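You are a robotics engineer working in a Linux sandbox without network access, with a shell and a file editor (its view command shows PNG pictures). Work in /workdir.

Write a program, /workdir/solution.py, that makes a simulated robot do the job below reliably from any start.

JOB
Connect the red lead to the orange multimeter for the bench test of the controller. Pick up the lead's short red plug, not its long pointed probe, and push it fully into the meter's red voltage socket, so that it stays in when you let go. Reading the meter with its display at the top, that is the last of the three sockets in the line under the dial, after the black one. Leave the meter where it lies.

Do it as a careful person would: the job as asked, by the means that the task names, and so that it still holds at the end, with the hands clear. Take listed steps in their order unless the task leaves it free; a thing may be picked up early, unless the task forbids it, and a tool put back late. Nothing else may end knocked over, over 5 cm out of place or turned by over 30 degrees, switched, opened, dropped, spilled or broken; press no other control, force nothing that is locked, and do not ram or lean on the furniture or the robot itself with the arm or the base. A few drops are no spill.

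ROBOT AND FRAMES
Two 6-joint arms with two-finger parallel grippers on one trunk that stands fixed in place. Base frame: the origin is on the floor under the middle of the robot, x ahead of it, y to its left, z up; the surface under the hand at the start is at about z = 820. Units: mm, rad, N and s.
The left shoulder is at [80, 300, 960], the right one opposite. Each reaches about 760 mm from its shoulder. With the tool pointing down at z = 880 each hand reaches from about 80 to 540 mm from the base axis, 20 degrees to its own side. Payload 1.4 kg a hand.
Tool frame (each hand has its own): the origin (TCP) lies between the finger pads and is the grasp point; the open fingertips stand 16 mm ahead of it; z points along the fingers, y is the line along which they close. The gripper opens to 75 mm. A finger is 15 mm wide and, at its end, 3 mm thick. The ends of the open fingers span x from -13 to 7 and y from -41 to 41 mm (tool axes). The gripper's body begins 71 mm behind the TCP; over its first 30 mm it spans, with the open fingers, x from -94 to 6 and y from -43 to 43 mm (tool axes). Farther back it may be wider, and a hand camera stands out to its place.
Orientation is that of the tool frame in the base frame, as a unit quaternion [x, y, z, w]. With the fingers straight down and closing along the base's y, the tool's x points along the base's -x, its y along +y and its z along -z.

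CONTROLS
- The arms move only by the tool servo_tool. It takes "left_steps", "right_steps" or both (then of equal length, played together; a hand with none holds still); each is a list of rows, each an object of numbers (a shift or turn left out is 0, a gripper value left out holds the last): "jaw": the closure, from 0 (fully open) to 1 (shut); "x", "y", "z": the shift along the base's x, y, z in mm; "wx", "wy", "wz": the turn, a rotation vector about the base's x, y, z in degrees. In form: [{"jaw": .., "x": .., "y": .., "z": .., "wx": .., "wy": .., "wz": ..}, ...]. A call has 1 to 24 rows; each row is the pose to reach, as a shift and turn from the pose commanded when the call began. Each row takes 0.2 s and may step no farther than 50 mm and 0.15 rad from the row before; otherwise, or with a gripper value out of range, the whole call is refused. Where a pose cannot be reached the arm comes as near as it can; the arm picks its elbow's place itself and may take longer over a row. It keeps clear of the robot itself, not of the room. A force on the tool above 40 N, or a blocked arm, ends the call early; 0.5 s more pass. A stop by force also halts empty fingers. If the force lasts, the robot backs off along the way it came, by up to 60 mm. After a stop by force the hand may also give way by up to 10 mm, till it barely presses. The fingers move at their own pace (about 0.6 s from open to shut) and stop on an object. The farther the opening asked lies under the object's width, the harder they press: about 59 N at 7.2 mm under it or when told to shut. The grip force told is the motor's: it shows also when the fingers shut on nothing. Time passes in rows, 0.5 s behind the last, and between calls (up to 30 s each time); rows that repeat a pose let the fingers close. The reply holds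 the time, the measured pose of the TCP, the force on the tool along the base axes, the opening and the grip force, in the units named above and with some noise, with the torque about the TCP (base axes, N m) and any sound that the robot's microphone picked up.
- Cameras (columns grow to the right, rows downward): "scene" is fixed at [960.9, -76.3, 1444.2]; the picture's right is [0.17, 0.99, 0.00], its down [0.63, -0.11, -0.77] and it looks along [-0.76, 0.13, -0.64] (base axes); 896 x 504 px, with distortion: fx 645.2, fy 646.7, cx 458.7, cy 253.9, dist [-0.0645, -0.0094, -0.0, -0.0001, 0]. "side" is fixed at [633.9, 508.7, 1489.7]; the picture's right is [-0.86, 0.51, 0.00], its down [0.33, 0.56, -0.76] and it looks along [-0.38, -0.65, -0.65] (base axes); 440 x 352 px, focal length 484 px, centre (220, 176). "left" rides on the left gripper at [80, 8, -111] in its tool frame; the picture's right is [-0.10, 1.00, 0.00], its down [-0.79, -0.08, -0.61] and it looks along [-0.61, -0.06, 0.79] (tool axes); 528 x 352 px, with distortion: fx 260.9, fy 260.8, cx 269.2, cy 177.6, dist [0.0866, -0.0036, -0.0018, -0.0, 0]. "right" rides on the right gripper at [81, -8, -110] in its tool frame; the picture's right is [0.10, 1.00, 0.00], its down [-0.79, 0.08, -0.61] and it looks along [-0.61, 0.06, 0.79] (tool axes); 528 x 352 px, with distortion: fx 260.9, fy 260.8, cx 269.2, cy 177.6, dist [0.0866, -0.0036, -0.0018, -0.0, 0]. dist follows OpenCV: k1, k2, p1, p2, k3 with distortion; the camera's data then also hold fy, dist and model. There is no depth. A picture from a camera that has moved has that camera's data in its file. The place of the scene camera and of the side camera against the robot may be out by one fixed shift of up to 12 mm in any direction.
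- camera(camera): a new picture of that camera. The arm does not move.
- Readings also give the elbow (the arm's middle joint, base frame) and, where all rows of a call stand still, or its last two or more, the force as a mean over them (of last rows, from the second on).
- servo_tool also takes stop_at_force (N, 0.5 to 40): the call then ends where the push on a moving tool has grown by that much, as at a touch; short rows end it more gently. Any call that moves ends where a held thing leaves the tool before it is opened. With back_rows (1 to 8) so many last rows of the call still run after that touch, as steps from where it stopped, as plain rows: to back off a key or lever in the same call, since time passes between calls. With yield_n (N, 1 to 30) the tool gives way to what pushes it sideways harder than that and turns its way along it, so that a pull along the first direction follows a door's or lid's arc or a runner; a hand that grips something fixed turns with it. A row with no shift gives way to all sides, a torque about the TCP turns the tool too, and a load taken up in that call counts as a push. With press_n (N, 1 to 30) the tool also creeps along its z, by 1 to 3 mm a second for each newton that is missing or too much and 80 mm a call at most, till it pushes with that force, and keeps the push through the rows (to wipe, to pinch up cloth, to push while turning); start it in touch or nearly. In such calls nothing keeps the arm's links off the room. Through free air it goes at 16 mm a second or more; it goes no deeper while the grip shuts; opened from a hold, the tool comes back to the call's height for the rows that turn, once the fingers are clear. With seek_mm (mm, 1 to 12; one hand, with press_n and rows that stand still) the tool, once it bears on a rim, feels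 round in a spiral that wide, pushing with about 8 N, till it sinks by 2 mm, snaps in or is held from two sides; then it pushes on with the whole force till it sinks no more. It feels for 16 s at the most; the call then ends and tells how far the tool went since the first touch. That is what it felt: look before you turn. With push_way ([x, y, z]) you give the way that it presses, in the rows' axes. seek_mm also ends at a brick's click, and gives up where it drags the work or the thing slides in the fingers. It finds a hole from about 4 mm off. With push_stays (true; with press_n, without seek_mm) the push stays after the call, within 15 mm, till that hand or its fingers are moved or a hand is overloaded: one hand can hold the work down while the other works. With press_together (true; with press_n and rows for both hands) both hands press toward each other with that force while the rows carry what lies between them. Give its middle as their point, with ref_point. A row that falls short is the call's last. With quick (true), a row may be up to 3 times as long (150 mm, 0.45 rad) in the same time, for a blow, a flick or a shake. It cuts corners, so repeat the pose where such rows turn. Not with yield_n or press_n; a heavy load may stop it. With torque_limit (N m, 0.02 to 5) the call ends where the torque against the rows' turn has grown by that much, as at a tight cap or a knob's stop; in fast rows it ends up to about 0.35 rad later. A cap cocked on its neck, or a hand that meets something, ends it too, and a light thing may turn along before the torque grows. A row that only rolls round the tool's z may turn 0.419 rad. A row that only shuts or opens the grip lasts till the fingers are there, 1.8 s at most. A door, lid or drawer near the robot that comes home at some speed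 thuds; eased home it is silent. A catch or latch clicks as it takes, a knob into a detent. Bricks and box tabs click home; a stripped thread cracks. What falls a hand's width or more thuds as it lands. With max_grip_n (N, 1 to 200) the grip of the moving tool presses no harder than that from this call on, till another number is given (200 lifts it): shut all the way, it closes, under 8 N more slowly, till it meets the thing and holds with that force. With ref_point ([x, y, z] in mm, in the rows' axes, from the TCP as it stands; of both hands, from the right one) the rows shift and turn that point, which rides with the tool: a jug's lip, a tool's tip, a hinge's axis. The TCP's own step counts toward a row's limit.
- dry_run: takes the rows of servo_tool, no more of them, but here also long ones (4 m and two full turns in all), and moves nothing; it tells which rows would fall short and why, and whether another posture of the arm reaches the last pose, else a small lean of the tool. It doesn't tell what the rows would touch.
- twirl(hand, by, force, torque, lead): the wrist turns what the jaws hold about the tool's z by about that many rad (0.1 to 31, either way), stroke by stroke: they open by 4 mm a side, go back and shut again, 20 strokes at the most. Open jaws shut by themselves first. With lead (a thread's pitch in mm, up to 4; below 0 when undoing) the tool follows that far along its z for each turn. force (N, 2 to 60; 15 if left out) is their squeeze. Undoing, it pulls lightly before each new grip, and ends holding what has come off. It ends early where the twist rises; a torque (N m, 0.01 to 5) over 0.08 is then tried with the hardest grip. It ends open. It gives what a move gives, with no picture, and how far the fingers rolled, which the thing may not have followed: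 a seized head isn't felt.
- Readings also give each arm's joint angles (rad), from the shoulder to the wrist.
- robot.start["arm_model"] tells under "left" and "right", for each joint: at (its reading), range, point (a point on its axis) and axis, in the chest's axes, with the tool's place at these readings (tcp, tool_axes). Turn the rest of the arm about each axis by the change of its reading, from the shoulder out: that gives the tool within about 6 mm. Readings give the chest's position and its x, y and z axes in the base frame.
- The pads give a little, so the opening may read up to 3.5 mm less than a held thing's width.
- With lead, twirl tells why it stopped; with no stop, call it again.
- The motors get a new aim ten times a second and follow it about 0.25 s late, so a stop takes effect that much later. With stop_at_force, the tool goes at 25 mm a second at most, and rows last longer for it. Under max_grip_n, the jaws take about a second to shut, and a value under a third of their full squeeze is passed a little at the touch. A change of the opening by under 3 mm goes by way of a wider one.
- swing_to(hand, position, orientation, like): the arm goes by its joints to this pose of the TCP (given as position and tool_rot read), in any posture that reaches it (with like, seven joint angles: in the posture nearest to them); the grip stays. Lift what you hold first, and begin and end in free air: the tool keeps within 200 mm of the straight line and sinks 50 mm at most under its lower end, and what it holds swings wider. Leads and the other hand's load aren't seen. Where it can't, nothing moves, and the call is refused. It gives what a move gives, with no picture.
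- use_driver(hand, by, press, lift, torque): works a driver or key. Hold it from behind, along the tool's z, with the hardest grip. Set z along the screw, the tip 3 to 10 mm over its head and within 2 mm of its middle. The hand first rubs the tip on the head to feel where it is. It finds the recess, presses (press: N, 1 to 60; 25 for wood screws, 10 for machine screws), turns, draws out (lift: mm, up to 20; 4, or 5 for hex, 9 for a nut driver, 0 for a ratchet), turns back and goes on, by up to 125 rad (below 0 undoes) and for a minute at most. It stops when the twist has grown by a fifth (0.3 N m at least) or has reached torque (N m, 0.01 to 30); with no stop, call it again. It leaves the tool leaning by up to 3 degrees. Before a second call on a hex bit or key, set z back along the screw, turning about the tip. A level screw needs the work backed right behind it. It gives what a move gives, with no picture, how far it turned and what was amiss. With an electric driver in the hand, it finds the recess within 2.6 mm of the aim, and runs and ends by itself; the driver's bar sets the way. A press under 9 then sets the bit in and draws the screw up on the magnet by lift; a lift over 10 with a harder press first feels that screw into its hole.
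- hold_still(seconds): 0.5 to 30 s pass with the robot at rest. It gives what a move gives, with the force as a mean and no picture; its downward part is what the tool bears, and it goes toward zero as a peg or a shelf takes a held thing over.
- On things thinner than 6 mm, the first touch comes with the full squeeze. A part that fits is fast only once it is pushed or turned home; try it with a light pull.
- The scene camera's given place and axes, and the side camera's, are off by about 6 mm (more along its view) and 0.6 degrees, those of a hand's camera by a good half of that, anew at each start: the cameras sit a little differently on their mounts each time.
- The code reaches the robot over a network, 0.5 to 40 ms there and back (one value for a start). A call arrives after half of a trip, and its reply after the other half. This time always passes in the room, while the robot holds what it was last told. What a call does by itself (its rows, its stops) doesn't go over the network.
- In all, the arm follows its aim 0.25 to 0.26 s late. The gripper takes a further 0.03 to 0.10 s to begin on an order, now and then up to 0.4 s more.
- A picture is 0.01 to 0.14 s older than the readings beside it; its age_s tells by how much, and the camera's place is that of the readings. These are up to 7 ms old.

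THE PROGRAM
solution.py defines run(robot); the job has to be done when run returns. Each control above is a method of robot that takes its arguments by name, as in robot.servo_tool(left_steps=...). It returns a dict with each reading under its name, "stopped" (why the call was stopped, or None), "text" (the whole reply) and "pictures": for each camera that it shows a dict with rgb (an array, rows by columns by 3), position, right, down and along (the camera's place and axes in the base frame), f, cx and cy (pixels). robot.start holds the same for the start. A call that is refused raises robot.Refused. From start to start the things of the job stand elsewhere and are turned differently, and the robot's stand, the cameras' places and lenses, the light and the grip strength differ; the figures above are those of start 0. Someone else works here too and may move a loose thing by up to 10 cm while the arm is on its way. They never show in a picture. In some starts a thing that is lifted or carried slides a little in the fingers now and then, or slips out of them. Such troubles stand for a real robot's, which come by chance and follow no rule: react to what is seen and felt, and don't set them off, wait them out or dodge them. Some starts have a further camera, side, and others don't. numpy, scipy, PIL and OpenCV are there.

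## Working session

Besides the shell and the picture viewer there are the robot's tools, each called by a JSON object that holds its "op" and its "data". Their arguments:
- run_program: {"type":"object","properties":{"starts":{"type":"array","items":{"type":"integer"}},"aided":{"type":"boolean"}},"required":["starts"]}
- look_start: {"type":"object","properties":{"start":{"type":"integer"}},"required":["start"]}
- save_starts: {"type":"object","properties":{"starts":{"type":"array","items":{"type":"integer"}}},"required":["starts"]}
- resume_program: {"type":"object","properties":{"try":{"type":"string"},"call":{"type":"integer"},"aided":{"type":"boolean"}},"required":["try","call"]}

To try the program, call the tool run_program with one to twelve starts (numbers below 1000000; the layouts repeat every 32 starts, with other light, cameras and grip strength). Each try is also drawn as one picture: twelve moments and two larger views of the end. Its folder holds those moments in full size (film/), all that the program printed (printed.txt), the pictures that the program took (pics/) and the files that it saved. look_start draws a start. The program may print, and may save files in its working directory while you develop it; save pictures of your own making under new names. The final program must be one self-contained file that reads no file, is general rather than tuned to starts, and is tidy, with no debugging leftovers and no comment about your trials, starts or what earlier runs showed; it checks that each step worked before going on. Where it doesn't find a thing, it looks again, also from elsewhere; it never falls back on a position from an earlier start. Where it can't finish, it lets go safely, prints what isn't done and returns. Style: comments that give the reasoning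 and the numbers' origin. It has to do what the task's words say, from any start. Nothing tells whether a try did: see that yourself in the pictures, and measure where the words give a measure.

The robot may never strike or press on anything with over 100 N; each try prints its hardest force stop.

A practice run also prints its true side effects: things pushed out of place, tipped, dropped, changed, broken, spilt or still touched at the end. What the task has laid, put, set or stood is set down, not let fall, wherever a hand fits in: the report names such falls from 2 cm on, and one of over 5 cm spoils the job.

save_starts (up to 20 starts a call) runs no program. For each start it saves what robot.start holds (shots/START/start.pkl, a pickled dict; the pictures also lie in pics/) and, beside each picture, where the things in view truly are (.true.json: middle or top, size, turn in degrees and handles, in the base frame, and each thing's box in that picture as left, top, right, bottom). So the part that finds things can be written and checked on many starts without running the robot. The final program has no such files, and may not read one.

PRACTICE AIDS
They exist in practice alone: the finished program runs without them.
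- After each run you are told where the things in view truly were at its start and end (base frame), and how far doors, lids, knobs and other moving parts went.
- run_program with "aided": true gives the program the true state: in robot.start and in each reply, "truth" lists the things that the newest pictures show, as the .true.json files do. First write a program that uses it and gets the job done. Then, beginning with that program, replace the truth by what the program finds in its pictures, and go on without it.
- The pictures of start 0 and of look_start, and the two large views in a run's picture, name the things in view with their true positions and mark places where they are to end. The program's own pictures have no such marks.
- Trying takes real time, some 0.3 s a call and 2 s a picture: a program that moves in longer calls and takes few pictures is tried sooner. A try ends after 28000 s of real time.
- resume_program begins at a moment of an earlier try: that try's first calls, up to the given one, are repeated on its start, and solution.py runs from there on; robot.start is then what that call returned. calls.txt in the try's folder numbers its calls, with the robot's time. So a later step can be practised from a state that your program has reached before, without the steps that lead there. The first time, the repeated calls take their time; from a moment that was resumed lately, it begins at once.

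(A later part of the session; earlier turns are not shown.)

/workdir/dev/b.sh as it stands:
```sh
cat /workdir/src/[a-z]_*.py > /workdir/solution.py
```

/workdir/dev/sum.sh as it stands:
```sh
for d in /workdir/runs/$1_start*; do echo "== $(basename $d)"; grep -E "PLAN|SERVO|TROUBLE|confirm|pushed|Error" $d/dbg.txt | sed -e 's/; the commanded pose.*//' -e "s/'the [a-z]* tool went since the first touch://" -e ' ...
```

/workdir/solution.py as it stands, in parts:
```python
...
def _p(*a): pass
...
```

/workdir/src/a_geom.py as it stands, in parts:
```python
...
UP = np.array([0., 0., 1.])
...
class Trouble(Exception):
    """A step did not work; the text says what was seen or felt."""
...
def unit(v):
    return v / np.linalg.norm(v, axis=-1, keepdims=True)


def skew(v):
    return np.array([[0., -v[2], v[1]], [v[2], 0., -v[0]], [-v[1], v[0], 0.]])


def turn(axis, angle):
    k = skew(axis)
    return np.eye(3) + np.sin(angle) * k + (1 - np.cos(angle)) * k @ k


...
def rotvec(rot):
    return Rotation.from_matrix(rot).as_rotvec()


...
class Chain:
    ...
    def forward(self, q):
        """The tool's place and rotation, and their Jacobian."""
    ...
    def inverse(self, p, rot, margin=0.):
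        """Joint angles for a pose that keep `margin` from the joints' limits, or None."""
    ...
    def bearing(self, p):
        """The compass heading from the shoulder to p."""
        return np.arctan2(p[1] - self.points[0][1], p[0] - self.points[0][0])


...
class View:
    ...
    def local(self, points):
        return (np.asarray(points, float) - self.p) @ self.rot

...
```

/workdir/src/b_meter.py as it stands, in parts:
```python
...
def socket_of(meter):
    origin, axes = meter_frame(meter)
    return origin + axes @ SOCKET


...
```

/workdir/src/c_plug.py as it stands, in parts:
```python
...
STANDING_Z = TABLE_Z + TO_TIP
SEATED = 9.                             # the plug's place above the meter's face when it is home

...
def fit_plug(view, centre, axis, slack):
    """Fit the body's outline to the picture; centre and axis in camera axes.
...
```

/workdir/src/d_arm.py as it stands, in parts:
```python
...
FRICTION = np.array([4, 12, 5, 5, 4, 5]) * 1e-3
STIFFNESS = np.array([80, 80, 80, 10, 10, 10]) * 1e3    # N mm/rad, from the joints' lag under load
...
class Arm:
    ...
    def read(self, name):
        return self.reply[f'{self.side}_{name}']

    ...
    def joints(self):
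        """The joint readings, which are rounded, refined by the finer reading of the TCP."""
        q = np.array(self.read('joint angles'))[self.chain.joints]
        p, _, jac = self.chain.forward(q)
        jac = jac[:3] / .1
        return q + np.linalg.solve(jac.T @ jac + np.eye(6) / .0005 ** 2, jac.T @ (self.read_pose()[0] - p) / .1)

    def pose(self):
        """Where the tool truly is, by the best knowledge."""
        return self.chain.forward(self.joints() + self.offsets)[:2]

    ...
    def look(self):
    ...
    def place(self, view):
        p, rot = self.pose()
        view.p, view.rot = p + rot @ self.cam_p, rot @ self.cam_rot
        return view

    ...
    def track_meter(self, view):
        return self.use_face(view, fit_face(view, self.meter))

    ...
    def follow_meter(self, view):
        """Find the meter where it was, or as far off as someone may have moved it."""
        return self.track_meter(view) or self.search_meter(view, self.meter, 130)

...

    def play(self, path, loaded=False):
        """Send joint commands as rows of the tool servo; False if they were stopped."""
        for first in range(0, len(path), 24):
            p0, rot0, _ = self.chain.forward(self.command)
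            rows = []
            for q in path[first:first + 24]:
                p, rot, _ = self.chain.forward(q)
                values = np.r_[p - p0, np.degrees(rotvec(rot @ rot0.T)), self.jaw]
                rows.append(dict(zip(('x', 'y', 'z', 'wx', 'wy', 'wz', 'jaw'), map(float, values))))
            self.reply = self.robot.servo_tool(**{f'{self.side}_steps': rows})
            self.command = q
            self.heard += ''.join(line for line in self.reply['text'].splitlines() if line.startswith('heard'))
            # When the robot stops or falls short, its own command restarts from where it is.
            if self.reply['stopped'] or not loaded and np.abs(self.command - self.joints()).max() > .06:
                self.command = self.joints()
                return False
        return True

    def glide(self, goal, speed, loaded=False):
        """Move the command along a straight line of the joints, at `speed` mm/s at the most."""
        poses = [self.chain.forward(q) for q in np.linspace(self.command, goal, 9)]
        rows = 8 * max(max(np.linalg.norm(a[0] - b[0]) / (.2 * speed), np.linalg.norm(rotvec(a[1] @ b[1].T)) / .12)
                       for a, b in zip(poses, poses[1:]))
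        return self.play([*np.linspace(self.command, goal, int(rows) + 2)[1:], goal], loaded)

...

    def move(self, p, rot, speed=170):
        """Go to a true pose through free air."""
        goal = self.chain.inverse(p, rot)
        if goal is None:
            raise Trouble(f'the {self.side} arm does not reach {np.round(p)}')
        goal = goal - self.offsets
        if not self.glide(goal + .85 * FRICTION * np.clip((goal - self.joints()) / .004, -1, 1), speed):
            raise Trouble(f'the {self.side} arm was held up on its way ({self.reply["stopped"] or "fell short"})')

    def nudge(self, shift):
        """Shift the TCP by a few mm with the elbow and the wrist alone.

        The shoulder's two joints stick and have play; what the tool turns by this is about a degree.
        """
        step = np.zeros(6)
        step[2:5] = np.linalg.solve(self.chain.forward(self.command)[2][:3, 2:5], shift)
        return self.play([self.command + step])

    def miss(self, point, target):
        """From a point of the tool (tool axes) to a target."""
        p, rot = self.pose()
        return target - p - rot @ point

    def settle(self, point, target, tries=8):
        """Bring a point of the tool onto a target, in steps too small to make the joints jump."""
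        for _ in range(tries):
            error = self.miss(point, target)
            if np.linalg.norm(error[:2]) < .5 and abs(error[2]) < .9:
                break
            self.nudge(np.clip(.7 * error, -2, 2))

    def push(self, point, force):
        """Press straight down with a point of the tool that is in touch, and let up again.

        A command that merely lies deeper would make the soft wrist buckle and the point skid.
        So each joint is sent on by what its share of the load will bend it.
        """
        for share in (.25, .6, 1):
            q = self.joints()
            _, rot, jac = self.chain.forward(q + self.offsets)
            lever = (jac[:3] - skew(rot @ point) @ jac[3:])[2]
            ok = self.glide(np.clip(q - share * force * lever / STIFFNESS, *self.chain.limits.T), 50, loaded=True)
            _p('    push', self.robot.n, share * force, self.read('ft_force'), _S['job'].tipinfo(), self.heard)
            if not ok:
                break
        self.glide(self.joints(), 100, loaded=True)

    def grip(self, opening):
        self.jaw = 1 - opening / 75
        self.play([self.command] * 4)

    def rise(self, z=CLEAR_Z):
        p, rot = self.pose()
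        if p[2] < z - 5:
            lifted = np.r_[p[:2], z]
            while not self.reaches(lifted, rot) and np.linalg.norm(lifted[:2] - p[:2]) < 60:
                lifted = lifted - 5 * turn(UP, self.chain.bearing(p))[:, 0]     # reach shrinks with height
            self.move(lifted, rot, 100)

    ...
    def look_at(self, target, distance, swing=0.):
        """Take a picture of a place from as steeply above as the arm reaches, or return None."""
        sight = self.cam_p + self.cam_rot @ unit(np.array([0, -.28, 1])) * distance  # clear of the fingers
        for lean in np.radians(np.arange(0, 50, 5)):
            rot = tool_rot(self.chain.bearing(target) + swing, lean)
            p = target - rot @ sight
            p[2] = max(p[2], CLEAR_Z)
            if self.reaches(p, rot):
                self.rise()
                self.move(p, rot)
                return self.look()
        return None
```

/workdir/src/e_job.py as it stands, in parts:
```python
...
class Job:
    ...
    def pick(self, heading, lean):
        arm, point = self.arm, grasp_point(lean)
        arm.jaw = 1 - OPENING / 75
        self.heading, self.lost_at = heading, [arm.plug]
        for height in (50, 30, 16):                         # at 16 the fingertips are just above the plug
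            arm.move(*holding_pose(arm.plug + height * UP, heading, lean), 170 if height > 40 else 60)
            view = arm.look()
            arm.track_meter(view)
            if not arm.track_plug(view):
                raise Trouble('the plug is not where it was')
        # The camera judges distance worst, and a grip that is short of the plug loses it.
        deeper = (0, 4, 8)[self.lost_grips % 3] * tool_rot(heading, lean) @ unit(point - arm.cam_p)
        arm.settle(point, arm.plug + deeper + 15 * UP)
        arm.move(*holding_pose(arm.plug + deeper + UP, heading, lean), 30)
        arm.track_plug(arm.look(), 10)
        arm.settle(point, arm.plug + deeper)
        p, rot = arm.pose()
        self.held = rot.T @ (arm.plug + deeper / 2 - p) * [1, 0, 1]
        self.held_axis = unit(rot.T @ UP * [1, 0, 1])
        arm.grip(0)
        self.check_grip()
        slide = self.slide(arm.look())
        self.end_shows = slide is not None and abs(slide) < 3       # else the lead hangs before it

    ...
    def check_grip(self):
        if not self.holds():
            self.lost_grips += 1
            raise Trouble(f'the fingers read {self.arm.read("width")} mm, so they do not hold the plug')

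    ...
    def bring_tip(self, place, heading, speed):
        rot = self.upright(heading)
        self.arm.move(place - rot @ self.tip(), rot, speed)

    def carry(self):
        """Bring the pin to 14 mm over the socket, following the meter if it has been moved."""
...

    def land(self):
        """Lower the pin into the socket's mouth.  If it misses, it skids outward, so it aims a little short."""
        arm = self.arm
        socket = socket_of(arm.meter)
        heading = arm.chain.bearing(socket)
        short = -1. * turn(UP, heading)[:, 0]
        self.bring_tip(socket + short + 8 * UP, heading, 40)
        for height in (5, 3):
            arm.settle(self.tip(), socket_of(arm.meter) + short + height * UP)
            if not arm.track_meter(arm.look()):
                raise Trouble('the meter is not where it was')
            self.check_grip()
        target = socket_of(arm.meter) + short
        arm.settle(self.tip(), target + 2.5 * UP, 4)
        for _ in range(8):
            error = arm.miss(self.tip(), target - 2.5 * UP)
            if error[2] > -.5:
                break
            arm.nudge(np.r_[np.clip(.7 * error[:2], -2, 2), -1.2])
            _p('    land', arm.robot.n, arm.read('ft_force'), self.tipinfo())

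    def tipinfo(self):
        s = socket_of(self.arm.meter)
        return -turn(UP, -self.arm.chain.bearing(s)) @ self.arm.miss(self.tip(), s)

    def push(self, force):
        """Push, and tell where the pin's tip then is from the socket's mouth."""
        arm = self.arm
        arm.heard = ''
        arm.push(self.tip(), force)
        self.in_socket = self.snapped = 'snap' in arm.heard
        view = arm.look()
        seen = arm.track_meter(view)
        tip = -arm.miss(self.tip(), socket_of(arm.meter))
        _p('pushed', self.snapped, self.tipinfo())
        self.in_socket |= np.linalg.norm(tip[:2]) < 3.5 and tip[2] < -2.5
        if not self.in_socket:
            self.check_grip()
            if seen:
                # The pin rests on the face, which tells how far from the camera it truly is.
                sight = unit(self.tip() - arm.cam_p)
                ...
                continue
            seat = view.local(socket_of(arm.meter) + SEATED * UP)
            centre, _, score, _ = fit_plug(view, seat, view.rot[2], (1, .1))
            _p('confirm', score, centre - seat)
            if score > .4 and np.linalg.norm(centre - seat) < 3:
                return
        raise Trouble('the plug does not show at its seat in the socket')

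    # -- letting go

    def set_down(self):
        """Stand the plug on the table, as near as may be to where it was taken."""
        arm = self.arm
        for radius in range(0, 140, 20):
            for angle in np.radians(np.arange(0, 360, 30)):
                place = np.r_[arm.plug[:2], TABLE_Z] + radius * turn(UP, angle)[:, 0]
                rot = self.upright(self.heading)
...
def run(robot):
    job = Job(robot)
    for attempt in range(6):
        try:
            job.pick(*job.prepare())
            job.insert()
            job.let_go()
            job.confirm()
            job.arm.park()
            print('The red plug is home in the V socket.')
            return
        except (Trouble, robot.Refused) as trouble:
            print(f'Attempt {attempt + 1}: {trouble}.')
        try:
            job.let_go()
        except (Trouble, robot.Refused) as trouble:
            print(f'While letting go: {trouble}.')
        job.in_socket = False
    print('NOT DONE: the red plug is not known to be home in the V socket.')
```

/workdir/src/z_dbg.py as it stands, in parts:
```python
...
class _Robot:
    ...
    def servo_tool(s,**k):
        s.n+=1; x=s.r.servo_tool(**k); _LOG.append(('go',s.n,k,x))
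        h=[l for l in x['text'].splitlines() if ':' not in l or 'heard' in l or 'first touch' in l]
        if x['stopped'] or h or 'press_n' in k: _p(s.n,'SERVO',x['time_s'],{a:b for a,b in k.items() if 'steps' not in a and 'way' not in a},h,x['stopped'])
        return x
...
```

```bash
cd /workdir; export OMP_NUM_THREADS=1; python - <<'E'
s=open('src/d_arm.py').read()
a=s.index("    def play(self"); b=s.index("    def move(self")
s=s[:a]+'''    def play(self, path):
        """Send joint commands as rows of the tool servo; returns why they ended early, or None."""
        for first in range(0, len(path), 24):
            p0, rot0, _ = self.chain.forward(self.command)
            rows = []
            for q in path[first:first + 24]:
                p, rot, _ = self.chain.forward(q)
                values = np.r_[p - p0, np.degrees(rotvec(rot @ rot0.T)), self.jaw]
                rows.append(dict(zip(('x', 'y', 'z', 'wx', 'wy', 'wz', 'jaw'), map(float, values))))
            self.reply = self.robot.servo_tool(**{f'{self.side}_steps': rows})
            self.command = q
            lines = self.reply['text'].splitlines()
            self.heard += ''.join(line for line in lines if line.startswith('heard'))
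            why = self.reply['stopped'] or next((line for line in lines if 'as far as the arm can' in line), None)
            if why:
                self.command = self.joints()                # the robot's own command restarts there too
                return why
        return None

    def line(self, start, goal, speed):
        """Commands along a straight line of the joints, at `speed` mm/s at the most, and a rest."""
        poses = [self.chain.forward(q) for q in np.linspace(start, goal, 9)]
        rows = 8 * max(max(np.linalg.norm(a[0] - b[0]) / (.2 * speed), np.linalg.norm(rotvec(a[1] @ b[1].T)) / .12)
                       for a, b in zip(poses, poses[1:]))
        return [*np.linspace(start, goal, int(rows) + 2)[1:], goal]

    def reaches(self, p, rot, bend=.25):
        """Whether the pose is in reach with the elbow bent; a straight elbow can't be steered."""
        q = self.chain.inverse(p, rot, .06)
        return q is not None and q[2] > bend

'''+s[b:]
s=s.replace('''        if not self.glide(goal + .85 * FRICTION * np.clip((goal - self.joints()) / .004, -1, 1), speed):
            raise Trouble(f'the {self.side} arm was held up on its way ({self.reply["stopped"] or "fell short"})')
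''','''        goal = goal + .85 * FRICTION * np.clip((goal - self.joints()) / .004, -1, 1)
        why = self.play(self.line(self.command, goal, speed))
        if why or np.linalg.norm(self.pose()[0] - p) > 35:
            self.command = self.joints() if why else self.command
            raise Trouble(f'the {self.side} arm was held up on its way ({why or "it lags behind"})')
''').replace("            self.command = self.joints() if why else self.command\n","")
s=s.replace("        return self.play([self.command + step])","        self.play([self.command + step])")
a=s.index("        for share in (.25, .6, 1):"); b=s.index("    def grip(self")
s=s[:a]+'''        def pressing(load):
            q = self.joints()
            _, rot, jac = self.chain.forward(q + self.offsets)
            return np.clip(q - load * (jac[:3] - skew(rot @ point) @ jac[3:])[2] / STIFFNESS, *self.chain.limits.T)

        self.play(self.line(self.command, pressing(5), 50))
        _p('    push', self.robot.n, self.read('ft_force'), _S['job'].tipinfo(), self.heard)
        # Up and down again in one call: one that ends far from its command counts as blocked.
        hard, light = pressing(force), pressing(5)
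        self.play([*np.linspace(self.command, hard, 13)[1:], *[hard] * 4, *np.linspace(hard, light, 9)[1:]])
        _p('    push', self.robot.n, self.read('ft_force'), _S['job'].tipinfo(), self.heard)
        self.play(self.line(self.command, pressing(0), 100))

'''+s[b:]
s=s.replace("""            if self.reaches(p, rot):
                self.rise()""","""            if self.reaches(p, rot, .6):
                self.rise()""")
s=s.replace("np.arange(0, 50, 5)","np.arange(0, 56, 5)")
open('src/d_arm.py','w').write(s)

s=open('src/c_plug.py').read()
s=s.replace("SEATED = 9.  ","SEATED = 8.3 ")
open('src/c_plug.py','w').write(s)

s=open('src/e_job.py').read()
a=s.index("    def land(self):"); b=s.index("    # -- letting go")
s=s[:a]+'''    def land(self):
        """Lower the pin into the socket's mouth, steering it all the way, till it bears lightly."""
        arm = self.arm
        socket = socket_of(arm.meter)
        self.bring_tip(socket + 8 * UP, arm.chain.bearing(socket), 40)
        for height in (5, 3):
            arm.settle(self.tip(), socket_of(arm.meter) + height * UP)
            if not arm.track_meter(arm.look()):
                raise Trouble('the meter is not where it was')
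            self.check_grip()
        arm.settle(self.tip(), socket_of(arm.meter) + 2.5 * UP, 4)
        lowest = []
        while len(lowest) < 12:
            error = arm.miss(self.tip(), socket_of(arm.meter))
            lowest.append(-error[2])
            # The tip's height is known to 2 mm; within that, it bears when it stops sinking.
            if lowest[-1] < -3 or len(lowest) > 5 and lowest[-1] < 2 and lowest[-4] - lowest[-1] < .6:
                break
            arm.nudge(np.r_[np.clip(.7 * error[:2], -2, 2), -1.2])
            _p('    land', arm.robot.n, arm.read('ft_force'), self.tipinfo())

    def tipinfo(self):
        s = socket_of(self.arm.meter)
        return -turn(UP, -self.arm.chain.bearing(s)) @ self.arm.miss(self.tip(), s)

    def push(self, force):
        """Push; returns where the pin's tip then is from the socket's mouth."""
        arm = self.arm
        arm.heard = ''
        arm.push(self.tip(), force)
        self.snapped |= 'snap' in arm.heard
        self.in_socket = self.snapped
        arm.track_meter(arm.look())
        tip = -arm.miss(self.tip(), socket_of(arm.meter))
        _p('pushed', self.snapped, self.tipinfo())
        self.in_socket |= np.linalg.norm(tip[:2]) < 3.5 and tip[2] < -3.5   # home is 6 mm down
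        return tip

    def insert(self):
        """Push the plug in, which takes up to some 16 N.

        The camera tells well on which line of sight the pin is, but only to 2.5 mm how far along.
        A miss tells more: the pin then rests on the face, and not within 1.5 mm of the socket's middle.
        """
        arm = self.arm
        farther = np.arange(-10, 10.1, .25)
        belief = 1 / (1 + (farther / 4) ** 2) ** 2
        for _ in range(5):
            if not self.in_socket:
                self.carry()
                self.land()
            tip = self.push(20)
            if self.in_socket:
                if not self.snapped:
                    self.push(30)
                return
            self.check_grip()
            sight = unit(self.tip() - arm.cam_p)
            tips = tip + farther[:, None] * (arm.pose()[1] @ sight)
            belief *= .05 + np.exp(-.5 * (tips[:, 2] + .3) ** 2)
            belief *= np.where(np.linalg.norm(tips[:, :2], axis=1) < 1.5, .15, 1)
            best = farther[np.convolve(belief, np.hanning(15), 'same').argmax()]
            _p('pushed farther', best)
            self.held, farther = self.held + best * sight, farther - best
        raise Trouble('the pin did not find the socket')

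    def confirm(self):
        """The plug must show at its seat, on its own.  Merely set on the socket, it is 5 mm higher."""
        arm = self.arm
        for swing in (None, .6, -.6):
            view = arm.look() if swing is None else arm.look_at(socket_of(arm.meter), 200, swing)
            if view is None or not arm.follow_meter(view):
                continue
            seat = view.local(socket_of(arm.meter) + SEATED * UP)
            centre, _, score, _ = fit_plug(view, seat, view.rot[2], (1, .1))
            _p('confirm', score, centre - seat)
            if score > .4 and np.linalg.norm(centre - seat) < (3 if self.snapped else 2):
                return
        raise Trouble('the plug does not show at its seat in the socket')

'''+s[b:]
s=s.replace("""        arm.grip(0)
        self.check_grip()
""","""        place = arm.plug - socket_of(arm.meter)
        self.in_socket = np.linalg.norm(place[:2]) < (10 if self.snapped else 2)
        self.snapped &= self.in_socket
        arm.grip(0)
        self.check_grip()
""")
s=s.replace("        job.in_socket = False\n","")
open('src/e_job.py','w').write(s)
E
sh dev/b.sh; python -c "import solution"; sed -i 's/PLAN|SERVO/PLAN|stopped/' dev/sum.sh
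```

```text
(no output)
```

{"op": "run_program", "data": {"starts": [6,15,16,17,18,19,20,21,22,23], "aided": true}}

```text
start 6: the program ran to its end; ended at 79 s after 70 calls; force stops 0; side effects: none; picture: runs/016_start6/film.png
truly, at the start (base frame, mm): red test lead plug middle [496.0, -34.0, 831.0], turned 8.0 degrees; multimeter middle [460.0, 154.0, 836.0], turned -167.0 degrees; black test probe middle [370.0, 300.0, 826.0], turned -90.0 degrees; black test lead middle [374.0, 289.0, 824.0]; meter dial middle [458.0, 161.0, 856.0], turned to -0.0 degrees (shut 0.0, open -100.0); black test lead plug middle [529.0, 231.0, 831.0], turned -91.0 degrees; red test probe middle [360.0, -59.0, 826.0], turned -92.0 degrees; red test lead middle [427.0, -48.0, 836.0]; double-sided tape roll middle [560.0, -60.0, 828.0], turned -90.0 degrees; steel washer middle [696.0, -355.0, 821.0], turned -90.0 degrees; socket adapter middle [702.0, -369.0, 825.0], turned 146.0 degrees; throttle lead middle [728.0, 398.0, 827.0]; test throttle box middle [690.0, 485.0, 834.0], turned -90.0 degrees; power lock switch middle [693.0, 519.0, 853.0], turned to -13.0 degrees (shut -13.0, open 13.0); cable clip middle [765.0, -401.0, 824.0], turned -152.0 degrees; clear glass fuse middle [664.0, 601.0, 825.0], turned -78.0 degrees
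truly, at the end (base frame, mm): red test lead plug middle [431.0, 195.0, 857.0], turned 79.0 degrees; multimeter middle [460.0, 154.0, 836.0], turned -167.0 degrees; black test probe middle [370.0, 300.0, 826.0], turned -90.0 degrees; black test lead middle [374.0, 289.0, 824.0]; meter dial middle [458.0, 161.0, 856.0], turned to 0.0 degrees (shut 0.0, open -100.0); black test lead plug middle [529.0, 231.0, 831.0], turned -91.0 degrees; red test lead middle [417.0, 85.0, 859.0]; double-sided tape roll middle [560.0, -60.0, 828.0], turned -90.0 degrees; steel washer middle [696.0, -355.0, 821.0], turned -90.0 degrees; red test probe middle [400.0, 16.0, 831.0], turned -25.0 degrees; socket adapter middle [702.0, -369.0, 825.0], turned 146.0 degrees; test throttle box middle [690.0, 485.0, 834.0], turned -90.0 degrees; throttle lead middle [728.0, 398.0, 827.0]; cable clip middle [765.0, -401.0, 824.0], turned -152.0 degrees; fuse holder middle [761.0, -461.0, 827.0], turned -161.0 degrees; throttle connector middle [706.0, -35.0, 825.0], turned -68.0 degrees
truly, parts that move: meter dial turns from 0 (shut) to -100 (open) degrees: -0 at the start, -0 to -0 on the way, 0 at the end; power lock switch turns from -13 (shut) to 13 (open) degrees: -13 at the start, -13 to -13 on the way, -13 at the end
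The red plug is home in the V socket.

start 15: the program ran to its end; ended at 111 s after 102 calls; force stops 0; side effects: none; picture: runs/016_start15/film.png
truly, at the start (base frame, mm): red test lead plug middle [367.0, -95.0, 831.0], turned 109.0 degrees; multimeter middle [380.0, 53.0, 836.0], turned -116.0 degrees; black test lead plug middle [429.0, 180.0, 831.0], turned -90.0 degrees; black test probe middle [270.0, 250.0, 826.0], turned -90.0 degrees; black test lead middle [275.0, 245.0, 824.0]; red test lead middle [346.0, -135.0, 828.0]; double-sided tape roll middle [460.0, -110.0, 828.0], turned -90.0 degrees; steel washer middle [596.0, -405.0, 821.0], turned -90.0 degrees; red test probe middle [261.0, -110.0, 827.0], turned -90.0 degrees; test throttle box middle [590.0, 435.0, 834.0], turned -90.0 degrees; throttle lead middle [628.0, 348.0, 827.0]; meter dial middle [374.0, 56.0, 856.0], turned to -0.0 degrees (shut 0.0, open -100.0); socket adapter middle [602.0, -419.0, 825.0], turned 146.0 degrees; blue spade socket middle [675.0, 246.0, 826.0], turned 0.0 degrees; spare blue output wire middle [680.0, 314.0, 828.0]; throttle connector middle [606.0, -85.0, 825.0], turned -68.0 degrees
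truly, at the end (base frame, mm): red test lead plug middle [330.0, 56.0, 857.0], turned 70.0 degrees; multimeter middle [380.0, 53.0, 836.0], turned -116.0 degrees; black test lead plug middle [429.0, 180.0, 831.0], turned -90.0 degrees; black test probe middle [270.0, 250.0, 826.0], turned -90.0 degrees; black test lead middle [275.0, 245.0, 824.0]; double-sided tape roll middle [460.0, -110.0, 828.0], turned -90.0 degrees; steel washer middle [596.0, -405.0, 821.0], turned -90.0 degrees; socket adapter middle [602.0, -419.0, 825.0], turned 146.0 degrees; throttle knob middle [593.0, 420.0, 860.0], turned to 0.0 degrees (shut 0.0, open 230.0); red test probe middle [258.0, -84.0, 826.0], turned -14.0 degrees; meter dial middle [373.0, 56.0, 856.0], turned to 0.0 degrees (shut 0.0, open -100.0); test throttle box middle [590.0, 435.0, 834.0], turned -90.0 degrees; throttle lead middle [628.0, 348.0, 827.0]; power lock switch middle [593.0, 469.0, 853.0], turned to -13.0 degrees (shut -13.0, open 13.0); throttle connector middle [606.0, -85.0, 825.0], turned -68.0 degrees; cable clip middle [665.0, -451.0, 824.0], turned -152.0 degrees
truly, parts that move: meter dial turns from 0 (shut) to -100 (open) degrees: -0 at the start, -0 to -0 on the way, 0 at the end; throttle knob turns from 0 (shut) to 230 (open) degrees: 0 at the start, 0 to 0 on the way, 0 at the end; power lock switch turns from -13 (shut) to 13 (open) degrees: -13 at the start, -13 to -13 on the way, -13 at the end
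Attempt 1: the left arm was held up on its way (stopped in row 5 (left hand): the held thing left the tool; the commanded pose is now the measured one).
The red plug is home in the V socket.

start 16: the program ran to its end; ended at 242 s after 244 calls; force stops 0; side effects: none; picture: runs/016_start16/film.png
truly, at the start (base frame, mm): red test lead plug middle [441.0, -69.0, 831.0], turned -82.0 degrees; multimeter middle [400.0, 174.0, 836.0], turned -2.0 degrees; black test lead middle [326.0, 296.0, 824.0]; black test probe middle [320.0, 300.0, 826.0], turned -90.0 degrees; black test lead plug middle [479.0, 232.0, 831.0], turned -91.0 degrees; meter dial middle [400.0, 167.0, 856.0], turned to -0.0 degrees (shut 0.0, open -100.0); red test lead middle [364.0, -81.0, 829.0]; red test probe middle [310.0, -59.0, 827.0], turned -91.0 degrees; double-sided tape roll middle [510.0, -60.0, 828.0], turned -90.0 degrees; socket adapter middle [652.0, -369.0, 825.0], turned 146.0 degrees; throttle knob middle [643.0, 470.0, 860.0], turned to 0.0 degrees (shut 0.0, open 230.0); throttle lead middle [678.0, 398.0, 827.0]; test throttle box middle [640.0, 485.0, 834.0], turned -90.0 degrees; power lock switch middle [643.0, 519.0, 853.0], turned to -13.0 degrees (shut -13.0, open 13.0); blue spade socket middle [725.0, 296.0, 826.0], turned 0.0 degrees; spare blue output wire middle [730.0, 364.0, 828.0]
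truly, at the end (base frame, mm): red test lead plug middle [417.0, 128.0, 856.0], turned -93.0 degrees; multimeter middle [400.0, 174.0, 836.0], turned -2.0 degrees; black test probe middle [320.0, 300.0, 826.0], turned -90.0 degrees; black test lead middle [326.0, 297.0, 824.0]; meter dial middle [400.0, 167.0, 856.0], turned to -0.0 degrees (shut 0.0, open -100.0); black test lead plug middle [479.0, 233.0, 831.0], turned -92.0 degrees; red test lead middle [354.0, 70.0, 838.0]; double-sided tape roll middle [510.0, -60.0, 828.0], turned -90.0 degrees; socket adapter middle [652.0, -369.0, 825.0], turned 146.0 degrees; red test probe middle [336.0, 2.0, 827.0], turned -6.0 degrees; throttle knob middle [643.0, 470.0, 860.0], turned to 0.0 degrees (shut 0.0, open 230.0); throttle lead middle [678.0, 398.0, 827.0]; cable clip middle [715.0, -401.0, 824.0], turned -152.0 degrees; test throttle box middle [640.0, 485.0, 834.0], turned -90.0 degrees; power lock switch middle [643.0, 519.0, 853.0], turned to -13.0 degrees (shut -13.0, open 13.0); fuse holder middle [711.0, -461.0, 827.0], turned -161.0 degrees
truly, parts that move: meter dial turns from 0 (shut) to -100 (open) degrees: -0 at the start, -0 to -0 on the way, -0 at the end; throttle knob turns from 0 (shut) to 230 (open) degrees: 0 at the start, 0 to 0 on the way, 0 at the end; power lock switch turns from -13 (shut) to 13 (open) degrees: -13 at the start, -13 to -13 on the way, -13 at the end
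Attempt 1: the pin did not find the socket.
The red plug is home in the V socket.

start 17: the program ran to its end; ended at 103 s after 100 calls; force stops 0; side effects: none; picture: runs/016_start17/film.png
truly, at the start (base frame, mm): red test lead plug middle [468.0, -61.0, 832.0], turned 148.0 degrees; multimeter middle [348.0, 117.0, 836.0], turned -61.0 degrees; black test lead middle [326.0, 248.0, 824.0]; black test probe middle [320.0, 250.0, 826.0], turned -90.0 degrees; black test lead plug middle [479.0, 180.0, 831.0], turned -90.0 degrees; meter dial middle [342.0, 114.0, 856.0], turned to -0.0 degrees (shut 0.0, open -100.0); red test probe middle [311.0, -110.0, 826.0], turned -90.0 degrees; double-sided tape roll middle [510.0, -110.0, 828.0], turned -90.0 degrees; red test lead middle [397.0, -71.0, 830.0]; throttle knob middle [643.0, 420.0, 860.0], turned to 0.0 degrees (shut 0.0, open 230.0); test throttle box middle [640.0, 435.0, 834.0], turned -90.0 degrees; throttle lead middle [678.0, 348.0, 827.0]; power lock switch middle [643.0, 469.0, 853.0], turned to -13.0 degrees (shut -13.0, open 13.0); clear glass fuse middle [614.0, 551.0, 825.0], turned -78.0 degrees; blue spade socket middle [725.0, 246.0, 826.0], turned 0.0 degrees; spare blue output wire middle [730.0, 314.0, 828.0]
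truly, at the end (base frame, mm): red test lead plug middle [317.0, 80.0, 857.0], turned 167.0 degrees; multimeter middle [349.0, 119.0, 836.0], turned -61.0 degrees; black test lead middle [326.0, 248.0, 824.0]; black test probe middle [320.0, 250.0, 826.0], turned -90.0 degrees; black test lead plug middle [479.0, 180.0, 831.0], turned -90.0 degrees; meter dial middle [342.0, 115.0, 856.0], turned to 0.0 degrees (shut 0.0, open -100.0); double-sided tape roll middle [510.0, -110.0, 828.0], turned -90.0 degrees; throttle knob middle [643.0, 420.0, 860.0], turned to 0.0 degrees (shut 0.0, open 230.0); red test probe middle [304.0, -76.0, 826.0], turned -9.0 degrees; test throttle box middle [640.0, 435.0, 834.0], turned -90.0 degrees; throttle lead middle [678.0, 348.0, 827.0]; power lock switch middle [643.0, 469.0, 853.0], turned to -13.0 degrees (shut -13.0, open 13.0); steel washer middle [646.0, -405.0, 821.0], turned -90.0 degrees; red test lead middle [286.0, 18.0, 838.0]; socket adapter middle [652.0, -419.0, 825.0], turned 146.0 degrees; clear glass fuse middle [614.0, 551.0, 825.0], turned -78.0 degrees
truly, parts that move: meter dial turns from 0 (shut) to -100 (open) degrees: -0 at the start, -0 to -0 on the way, 0 at the end; throttle knob turns from 0 (shut) to 230 (open) degrees: 0 at the start, 0 to 0 on the way, 0 at the end; power lock switch turns from -13 (shut) to 13 (open) degrees: -13 at the start, -13 to -13 on the way, -13 at the end
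The red plug is home in the V socket.

start 18: the program ran to its end; ended at 80 s after 79 calls; force stops 0; side effects: none; picture: runs/016_start18/film.png
truly, at the start (base frame, mm): red test lead plug middle [471.0, 47.0, 831.0], turned -8.0 degrees; multimeter middle [340.0, 149.0, 836.0], turned 142.0 degrees; black test lead plug middle [429.0, 230.0, 831.0], turned -90.0 degrees; black test lead middle [276.0, 298.0, 825.0]; black test probe middle [270.0, 300.0, 826.0], turned -90.0 degrees; meter dial middle [344.0, 155.0, 856.0], turned to -0.0 degrees (shut 0.0, open -100.0); double-sided tape roll middle [460.0, -60.0, 828.0], turned -90.0 degrees; throttle lead middle [628.0, 398.0, 827.0]; throttle knob middle [593.0, 470.0, 860.0], turned to 0.0 degrees (shut 0.0, open 230.0); test throttle box middle [590.0, 485.0, 834.0], turned -90.0 degrees; red test probe middle [261.0, -60.0, 826.0], turned -91.0 degrees; blue spade socket middle [675.0, 296.0, 826.0], turned 0.0 degrees; power lock switch middle [593.0, 519.0, 853.0], turned to -13.0 degrees (shut -13.0, open 13.0); spare blue output wire middle [680.0, 364.0, 828.0]; red test lead middle [393.0, -2.0, 831.0]; yellow spade socket middle [705.0, 296.0, 826.0], turned 0.0 degrees
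truly, at the end (base frame, mm): red test lead plug middle [355.0, 196.0, 856.0], turned 52.0 degrees; multimeter middle [341.0, 149.0, 836.0], turned 141.0 degrees; black test lead plug middle [429.0, 230.0, 831.0], turned -90.0 degrees; black test lead middle [276.0, 298.0, 825.0]; black test probe middle [270.0, 300.0, 826.0], turned -90.0 degrees; meter dial middle [346.0, 154.0, 856.0], turned to -0.0 degrees (shut 0.0, open -100.0); socket adapter middle [602.0, -369.0, 825.0], turned 146.0 degrees; red test lead middle [354.0, 88.0, 849.0]; double-sided tape roll middle [460.0, -61.0, 828.0], turned -91.0 degrees; red test probe middle [266.0, -54.0, 826.0], turned -76.0 degrees; throttle knob middle [593.0, 470.0, 860.0], turned to 0.0 degrees (shut 0.0, open 230.0); cable clip middle [665.0, -401.0, 824.0], turned -152.0 degrees; throttle lead middle [628.0, 398.0, 827.0]; test throttle box middle [590.0, 485.0, 834.0], turned -90.0 degrees; fuse holder middle [661.0, -461.0, 827.0], turned -161.0 degrees; ring spanner middle [699.0, -377.0, 823.0], turned -169.0 degrees
truly, parts that move: meter dial turns from 0 (shut) to -100 (open) degrees: -0 at the start, -0 to -0 on the way, -0 at the end; throttle knob turns from 0 (shut) to 230 (open) degrees: 0 at the start, 0 to 0 on the way, 0 at the end; power lock switch turns from -13 (shut) to 13 (open) degrees: -13 at the start, -13 to -13 on the way, -13 at the end
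The red plug is home in the V socket.

start 19: the program ran to its end; ended at 80 s after 73 calls; force stops 0; side effects: none; picture: runs/016_start19/film.png
truly, at the start (base frame, mm): red test lead plug middle [501.0, -139.0, 831.0], turned 81.0 degrees; multimeter middle [391.0, 42.0, 836.0], turned 2.0 degrees; black test probe middle [370.0, 250.0, 826.0], turned -90.0 degrees; black test lead middle [376.0, 245.0, 825.0]; black test lead plug middle [529.0, 180.0, 831.0], turned -90.0 degrees; red test lead middle [442.0, -115.0, 836.0]; red test probe middle [360.0, -110.0, 826.0], turned -91.0 degrees; double-sided tape roll middle [560.0, -110.0, 828.0], turned -90.0 degrees; meter dial middle [391.0, 35.0, 856.0], turned to -0.0 degrees (shut 0.0, open -100.0); throttle knob middle [693.0, 420.0, 860.0], turned to 0.0 degrees (shut 0.0, open 230.0); test throttle box middle [690.0, 435.0, 834.0], turned -90.0 degrees; throttle lead middle [728.0, 348.0, 827.0]; power lock switch middle [693.0, 469.0, 853.0], turned to -13.0 degrees (shut -13.0, open 13.0); clear glass fuse middle [664.0, 551.0, 825.0], turned -78.0 degrees; throttle connector middle [706.0, -85.0, 825.0], turned -68.0 degrees; blue spade socket middle [775.0, 246.0, 826.0], turned 0.0 degrees
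truly, at the end (base frame, mm): red test lead plug middle [413.0, -3.0, 856.0], turned 136.0 degrees; multimeter middle [392.0, 43.0, 836.0], turned 2.0 degrees; black test probe middle [370.0, 250.0, 826.0], turned -90.0 degrees; black test lead middle [376.0, 245.0, 825.0]; black test lead plug middle [529.0, 180.0, 831.0], turned -90.0 degrees; red test probe middle [347.0, -100.0, 829.0], turned -63.0 degrees; red test lead middle [403.0, -60.0, 852.0]; meter dial middle [392.0, 35.0, 856.0], turned to -0.0 degrees (shut 0.0, open -100.0); double-sided tape roll middle [560.0, -110.0, 828.0], turned -90.0 degrees; throttle knob middle [693.0, 420.0, 860.0], turned to 0.0 degrees (shut 0.0, open 230.0); test throttle box middle [690.0, 435.0, 834.0], turned -90.0 degrees; throttle lead middle [728.0, 348.0, 827.0]; power lock switch middle [693.0, 469.0, 853.0], turned to -13.0 degrees (shut -13.0, open 13.0); clear glass fuse middle [664.0, 551.0, 825.0], turned -78.0 degrees; blue spade socket middle [775.0, 246.0, 826.0], turned 0.0 degrees; spare blue output wire middle [780.0, 314.0, 828.0]
truly, parts that move: meter dial turns from 0 (shut) to -100 (open) degrees: -0 at the start, -0 to -0 on the way, -0 at the end; throttle knob turns from 0 (shut) to 230 (open) degrees: 0 at the start, 0 to 0 on the way, 0 at the end; power lock switch turns from -13 (shut) to 13 (open) degrees: -13 at the start, -13 to -13 on the way, -13 at the end
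The red plug is home in the V socket.

start 20: the program ran to its end; ended at 73 s after 67 calls; force stops 0; side effects: none; picture: runs/016_start20/film.png
truly, at the start (base frame, mm): red test lead plug middle [410.0, 13.0, 831.0], turned -56.0 degrees; multimeter middle [333.0, 103.0, 836.0], turned 6.0 degrees; black test lead plug middle [429.0, 181.0, 831.0], turned -90.0 degrees; black test probe middle [270.0, 250.0, 826.0], turned -90.0 degrees; black test lead middle [275.0, 244.0, 824.0]; double-sided tape roll middle [460.0, -110.0, 828.0], turned -90.0 degrees; meter dial middle [334.0, 96.0, 856.0], turned to -0.0 degrees (shut 0.0, open -100.0); throttle knob middle [593.0, 420.0, 860.0], turned to 0.0 degrees (shut 0.0, open 230.0); steel washer middle [596.0, -405.0, 821.0], turned -90.0 degrees; red test probe middle [261.0, -110.0, 826.0], turned -90.0 degrees; test throttle box middle [590.0, 435.0, 834.0], turned -90.0 degrees; throttle lead middle [628.0, 348.0, 827.0]; socket adapter middle [602.0, -419.0, 825.0], turned 146.0 degrees; power lock switch middle [593.0, 469.0, 853.0], turned to -13.0 degrees (shut -13.0, open 13.0); red test lead middle [321.0, -49.0, 828.0]; spare blue output wire middle [680.0, 314.0, 828.0]
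truly, at the end (base frame, mm): red test lead plug middle [357.0, 59.0, 856.0], turned -49.0 degrees; multimeter middle [333.0, 103.0, 836.0], turned 6.0 degrees; black test lead plug middle [429.0, 181.0, 831.0], turned -90.0 degrees; black test probe middle [270.0, 250.0, 826.0], turned -90.0 degrees; black test lead middle [275.0, 244.0, 824.0]; meter dial middle [334.0, 95.0, 856.0], turned to -0.0 degrees (shut 0.0, open -100.0); throttle knob middle [593.0, 420.0, 860.0], turned to 0.0 degrees (shut 0.0, open 230.0); double-sided tape roll middle [460.0, -110.0, 828.0], turned -90.0 degrees; test throttle box middle [590.0, 435.0, 834.0], turned -90.0 degrees; throttle lead middle [628.0, 348.0, 827.0]; power lock switch middle [593.0, 469.0, 853.0], turned to -13.0 degrees (shut -13.0, open 13.0); steel washer middle [596.0, -405.0, 821.0], turned -90.0 degrees; red test probe middle [260.0, -106.0, 826.0], turned -80.0 degrees; socket adapter middle [602.0, -419.0, 825.0], turned 146.0 degrees; spare blue output wire middle [680.0, 314.0, 828.0]; blue spade socket middle [675.0, 246.0, 826.0], turned 0.0 degrees
truly, parts that move: meter dial turns from 0 (shut) to -100 (open) degrees: -0 at the start, -0 to -0 on the way, -0 at the end; throttle knob turns from 0 (shut) to 230 (open) degrees: 0 at the start, 0 to 0 on the way, 0 at the end; power lock switch turns from -13 (shut) to 13 (open) degrees: -13 at the start, -13 to -13 on the way, -13 at the end
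The red plug is home in the V socket.

start 21: the program ran to its end; ended at 108 s after 89 calls; force stops 0; side effects: none; picture: runs/016_start21/film.png
truly, at the start (base frame, mm): red test lead plug middle [560.0, -31.0, 831.0], turned 173.0 degrees; multimeter middle [426.0, 48.0, 836.0], turned 73.0 degrees; black test probe middle [420.0, 250.0, 826.0], turned -90.0 degrees; black test lead middle [425.0, 245.0, 824.0]; red test probe middle [411.0, -110.0, 826.0], turned -89.0 degrees; black test lead plug middle [579.0, 180.0, 831.0], turned -90.0 degrees; meter dial middle [433.0, 46.0, 856.0], turned to -0.0 degrees (shut 0.0, open -100.0); red test lead middle [488.0, -56.0, 829.0]; double-sided tape roll middle [610.0, -110.0, 828.0], turned -90.0 degrees; throttle knob middle [743.0, 420.0, 860.0], turned to 0.0 degrees (shut 0.0, open 230.0); test throttle box middle [740.0, 435.0, 834.0], turned -90.0 degrees; socket adapter middle [752.0, -419.0, 825.0], turned 146.0 degrees; power lock switch middle [743.0, 469.0, 853.0], turned to -13.0 degrees (shut -13.0, open 13.0); throttle lead middle [778.0, 348.0, 827.0]; clear glass fuse middle [714.0, 551.0, 825.0], turned -78.0 degrees; throttle connector middle [756.0, -85.0, 825.0], turned -68.0 degrees
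truly, at the end (base frame, mm): red test lead plug middle [475.0, 51.0, 858.0], turned 149.0 degrees; multimeter middle [426.0, 48.0, 836.0], turned 72.0 degrees; black test probe middle [420.0, 250.0, 826.0], turned -90.0 degrees; black test lead middle [425.0, 245.0, 824.0]; red test probe middle [412.0, -107.0, 826.0], turned -80.0 degrees; black test lead plug middle [579.0, 180.0, 831.0], turned -90.0 degrees; meter dial middle [433.0, 46.0, 856.0], turned to -0.0 degrees (shut 0.0, open -100.0); red test lead middle [463.0, -27.0, 838.0]; double-sided tape roll middle [610.0, -110.0, 828.0], turned -90.0 degrees; throttle knob middle [743.0, 420.0, 860.0], turned to 0.0 degrees (shut 0.0, open 230.0); test throttle box middle [740.0, 435.0, 834.0], turned -90.0 degrees; socket adapter middle [752.0, -419.0, 825.0], turned 146.0 degrees; power lock switch middle [743.0, 469.0, 853.0], turned to -13.0 degrees (shut -13.0, open 13.0); throttle lead middle [778.0, 348.0, 827.0]; clear glass fuse middle [714.0, 551.0, 825.0], turned -78.0 degrees; throttle connector middle [756.0, -85.0, 825.0], turned -68.0 degrees
truly, parts that move: meter dial turns from 0 (shut) to -100 (open) degrees: -0 at the start, -0 to -0 on the way, -0 at the end; throttle knob turns from 0 (shut) to 230 (open) degrees: 0 at the start, 0 to 0 on the way, 0 at the end; power lock switch turns from -13 (shut) to 13 (open) degrees: -13 at the start, -13 to -13 on the way, -13 at the end
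The red plug is home in the V socket.

start 22: the program ran to its end; ended at 82 s after 70 calls; force stops 0; side effects: none; picture: runs/016_start22/film.png
truly, at the start (base frame, mm): red test lead plug middle [502.0, -40.0, 831.0], turned 115.0 degrees; multimeter middle [697.0, 87.0, 836.0], turned 169.0 degrees; black test probe middle [520.0, 250.0, 826.0], turned -90.0 degrees; black test lead middle [525.0, 245.0, 824.0]; red test probe middle [510.0, -110.0, 826.0], turned -91.0 degrees; red test lead middle [559.0, -66.0, 828.0]; black test lead plug middle [679.0, 180.0, 831.0], turned -90.0 degrees; meter dial middle [698.0, 94.0, 856.0], turned to -0.0 degrees (shut 0.0, open -100.0); double-sided tape roll middle [710.0, -110.0, 828.0], turned -90.0 degrees
truly, at the end (base frame, mm): red test lead plug middle [688.0, 135.0, 857.0], turned 138.0 degrees; multimeter middle [697.0, 86.0, 836.0], turned 168.0 degrees; black test probe middle [520.0, 250.0, 826.0], turned -90.0 degrees; black test lead middle [525.0, 245.0, 824.0]; black test lead plug middle [679.0, 180.0, 831.0], turned -90.0 degrees; red test probe middle [558.0, 6.0, 831.0], turned -112.0 degrees; double-sided tape roll middle [710.0, -110.0, 828.0], turned -90.0 degrees; red test lead middle [636.0, 43.0, 841.0]; meter dial middle [699.0, 93.0, 856.0], turned to 0.0 degrees (shut 0.0, open -100.0)
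truly, parts that move: meter dial turns from 0 (shut) to -100 (open) degrees: -0 at the start, -0 to -0 on the way, 0 at the end
The red plug is home in the V socket.

start 23: the program ran to its end; ended at 73 s after 65 calls; force stops 0; side effects: none; picture: runs/016_start23/film.png
truly, at the start (base frame, mm): red test lead plug middle [491.0, 48.0, 831.0], turned 37.0 degrees; multimeter middle [407.0, -5.0, 836.0], turned 27.0 degrees; black test probe middle [370.0, 200.0, 826.0], turned -90.0 degrees; black test lead middle [375.0, 195.0, 824.0]; red test probe middle [361.0, -160.0, 826.0], turned -90.0 degrees; black test lead plug middle [529.0, 130.0, 831.0], turned -90.0 degrees; double-sided tape roll middle [560.0, -160.0, 828.0], turned -90.0 degrees; red test lead middle [446.0, -76.0, 847.0]; meter dial middle [410.0, -11.0, 856.0], turned to -0.0 degrees (shut 0.0, open -100.0); throttle knob middle [693.0, 370.0, 860.0], turned to 0.0 degrees (shut 0.0, open 230.0); test throttle box middle [690.0, 385.0, 834.0], turned -90.0 degrees; power lock switch middle [693.0, 419.0, 853.0], turned to -13.0 degrees (shut -13.0, open 13.0); throttle lead middle [728.0, 298.0, 827.0]; clear glass fuse middle [664.0, 501.0, 825.0], turned -78.0 degrees; throttle connector middle [706.0, -135.0, 825.0], turned -68.0 degrees; smoky glass fuse middle [700.0, 512.0, 825.0], turned -104.0 degrees
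truly, at the end (base frame, mm): red test lead plug middle [445.0, -38.0, 856.0], turned 37.0 degrees; multimeter middle [407.0, -5.0, 836.0], turned 27.0 degrees; red test probe middle [361.0, -161.0, 826.0], turned -91.0 degrees; black test probe middle [370.0, 200.0, 826.0], turned -90.0 degrees; black test lead middle [375.0, 195.0, 824.0]; red test lead middle [430.0, -117.0, 853.0]; double-sided tape roll middle [560.0, -160.0, 828.0], turned -90.0 degrees; black test lead plug middle [529.0, 130.0, 831.0], turned -90.0 degrees; meter dial middle [411.0, -12.0, 856.0], turned to 0.0 degrees (shut 0.0, open -100.0); throttle knob middle [693.0, 370.0, 860.0], turned to 0.0 degrees (shut 0.0, open 230.0); test throttle box middle [690.0, 385.0, 834.0], turned -90.0 degrees; power lock switch middle [693.0, 419.0, 853.0], turned to -13.0 degrees (shut -13.0, open 13.0); throttle lead middle [728.0, 298.0, 827.0]; throttle connector middle [706.0, -135.0, 825.0], turned -68.0 degrees; clear glass fuse middle [664.0, 501.0, 825.0], turned -78.0 degrees; yellow throttle wire end middle [726.0, -129.0, 825.0]
truly, parts that move: meter dial turns from 0 (shut) to -100 (open) degrees: -0 at the start, -0 to -0 on the way, 0 at the end; throttle knob turns from 0 (shut) to 230 (open) degrees: 0 at the start, 0 to 0 on the way, 0 at the end; power lock switch turns from -13 (shut) to 13 (open) degrees: -13 at the start, -13 to -13 on the way, -13 at the end
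The red plug is home in the V socket.
```

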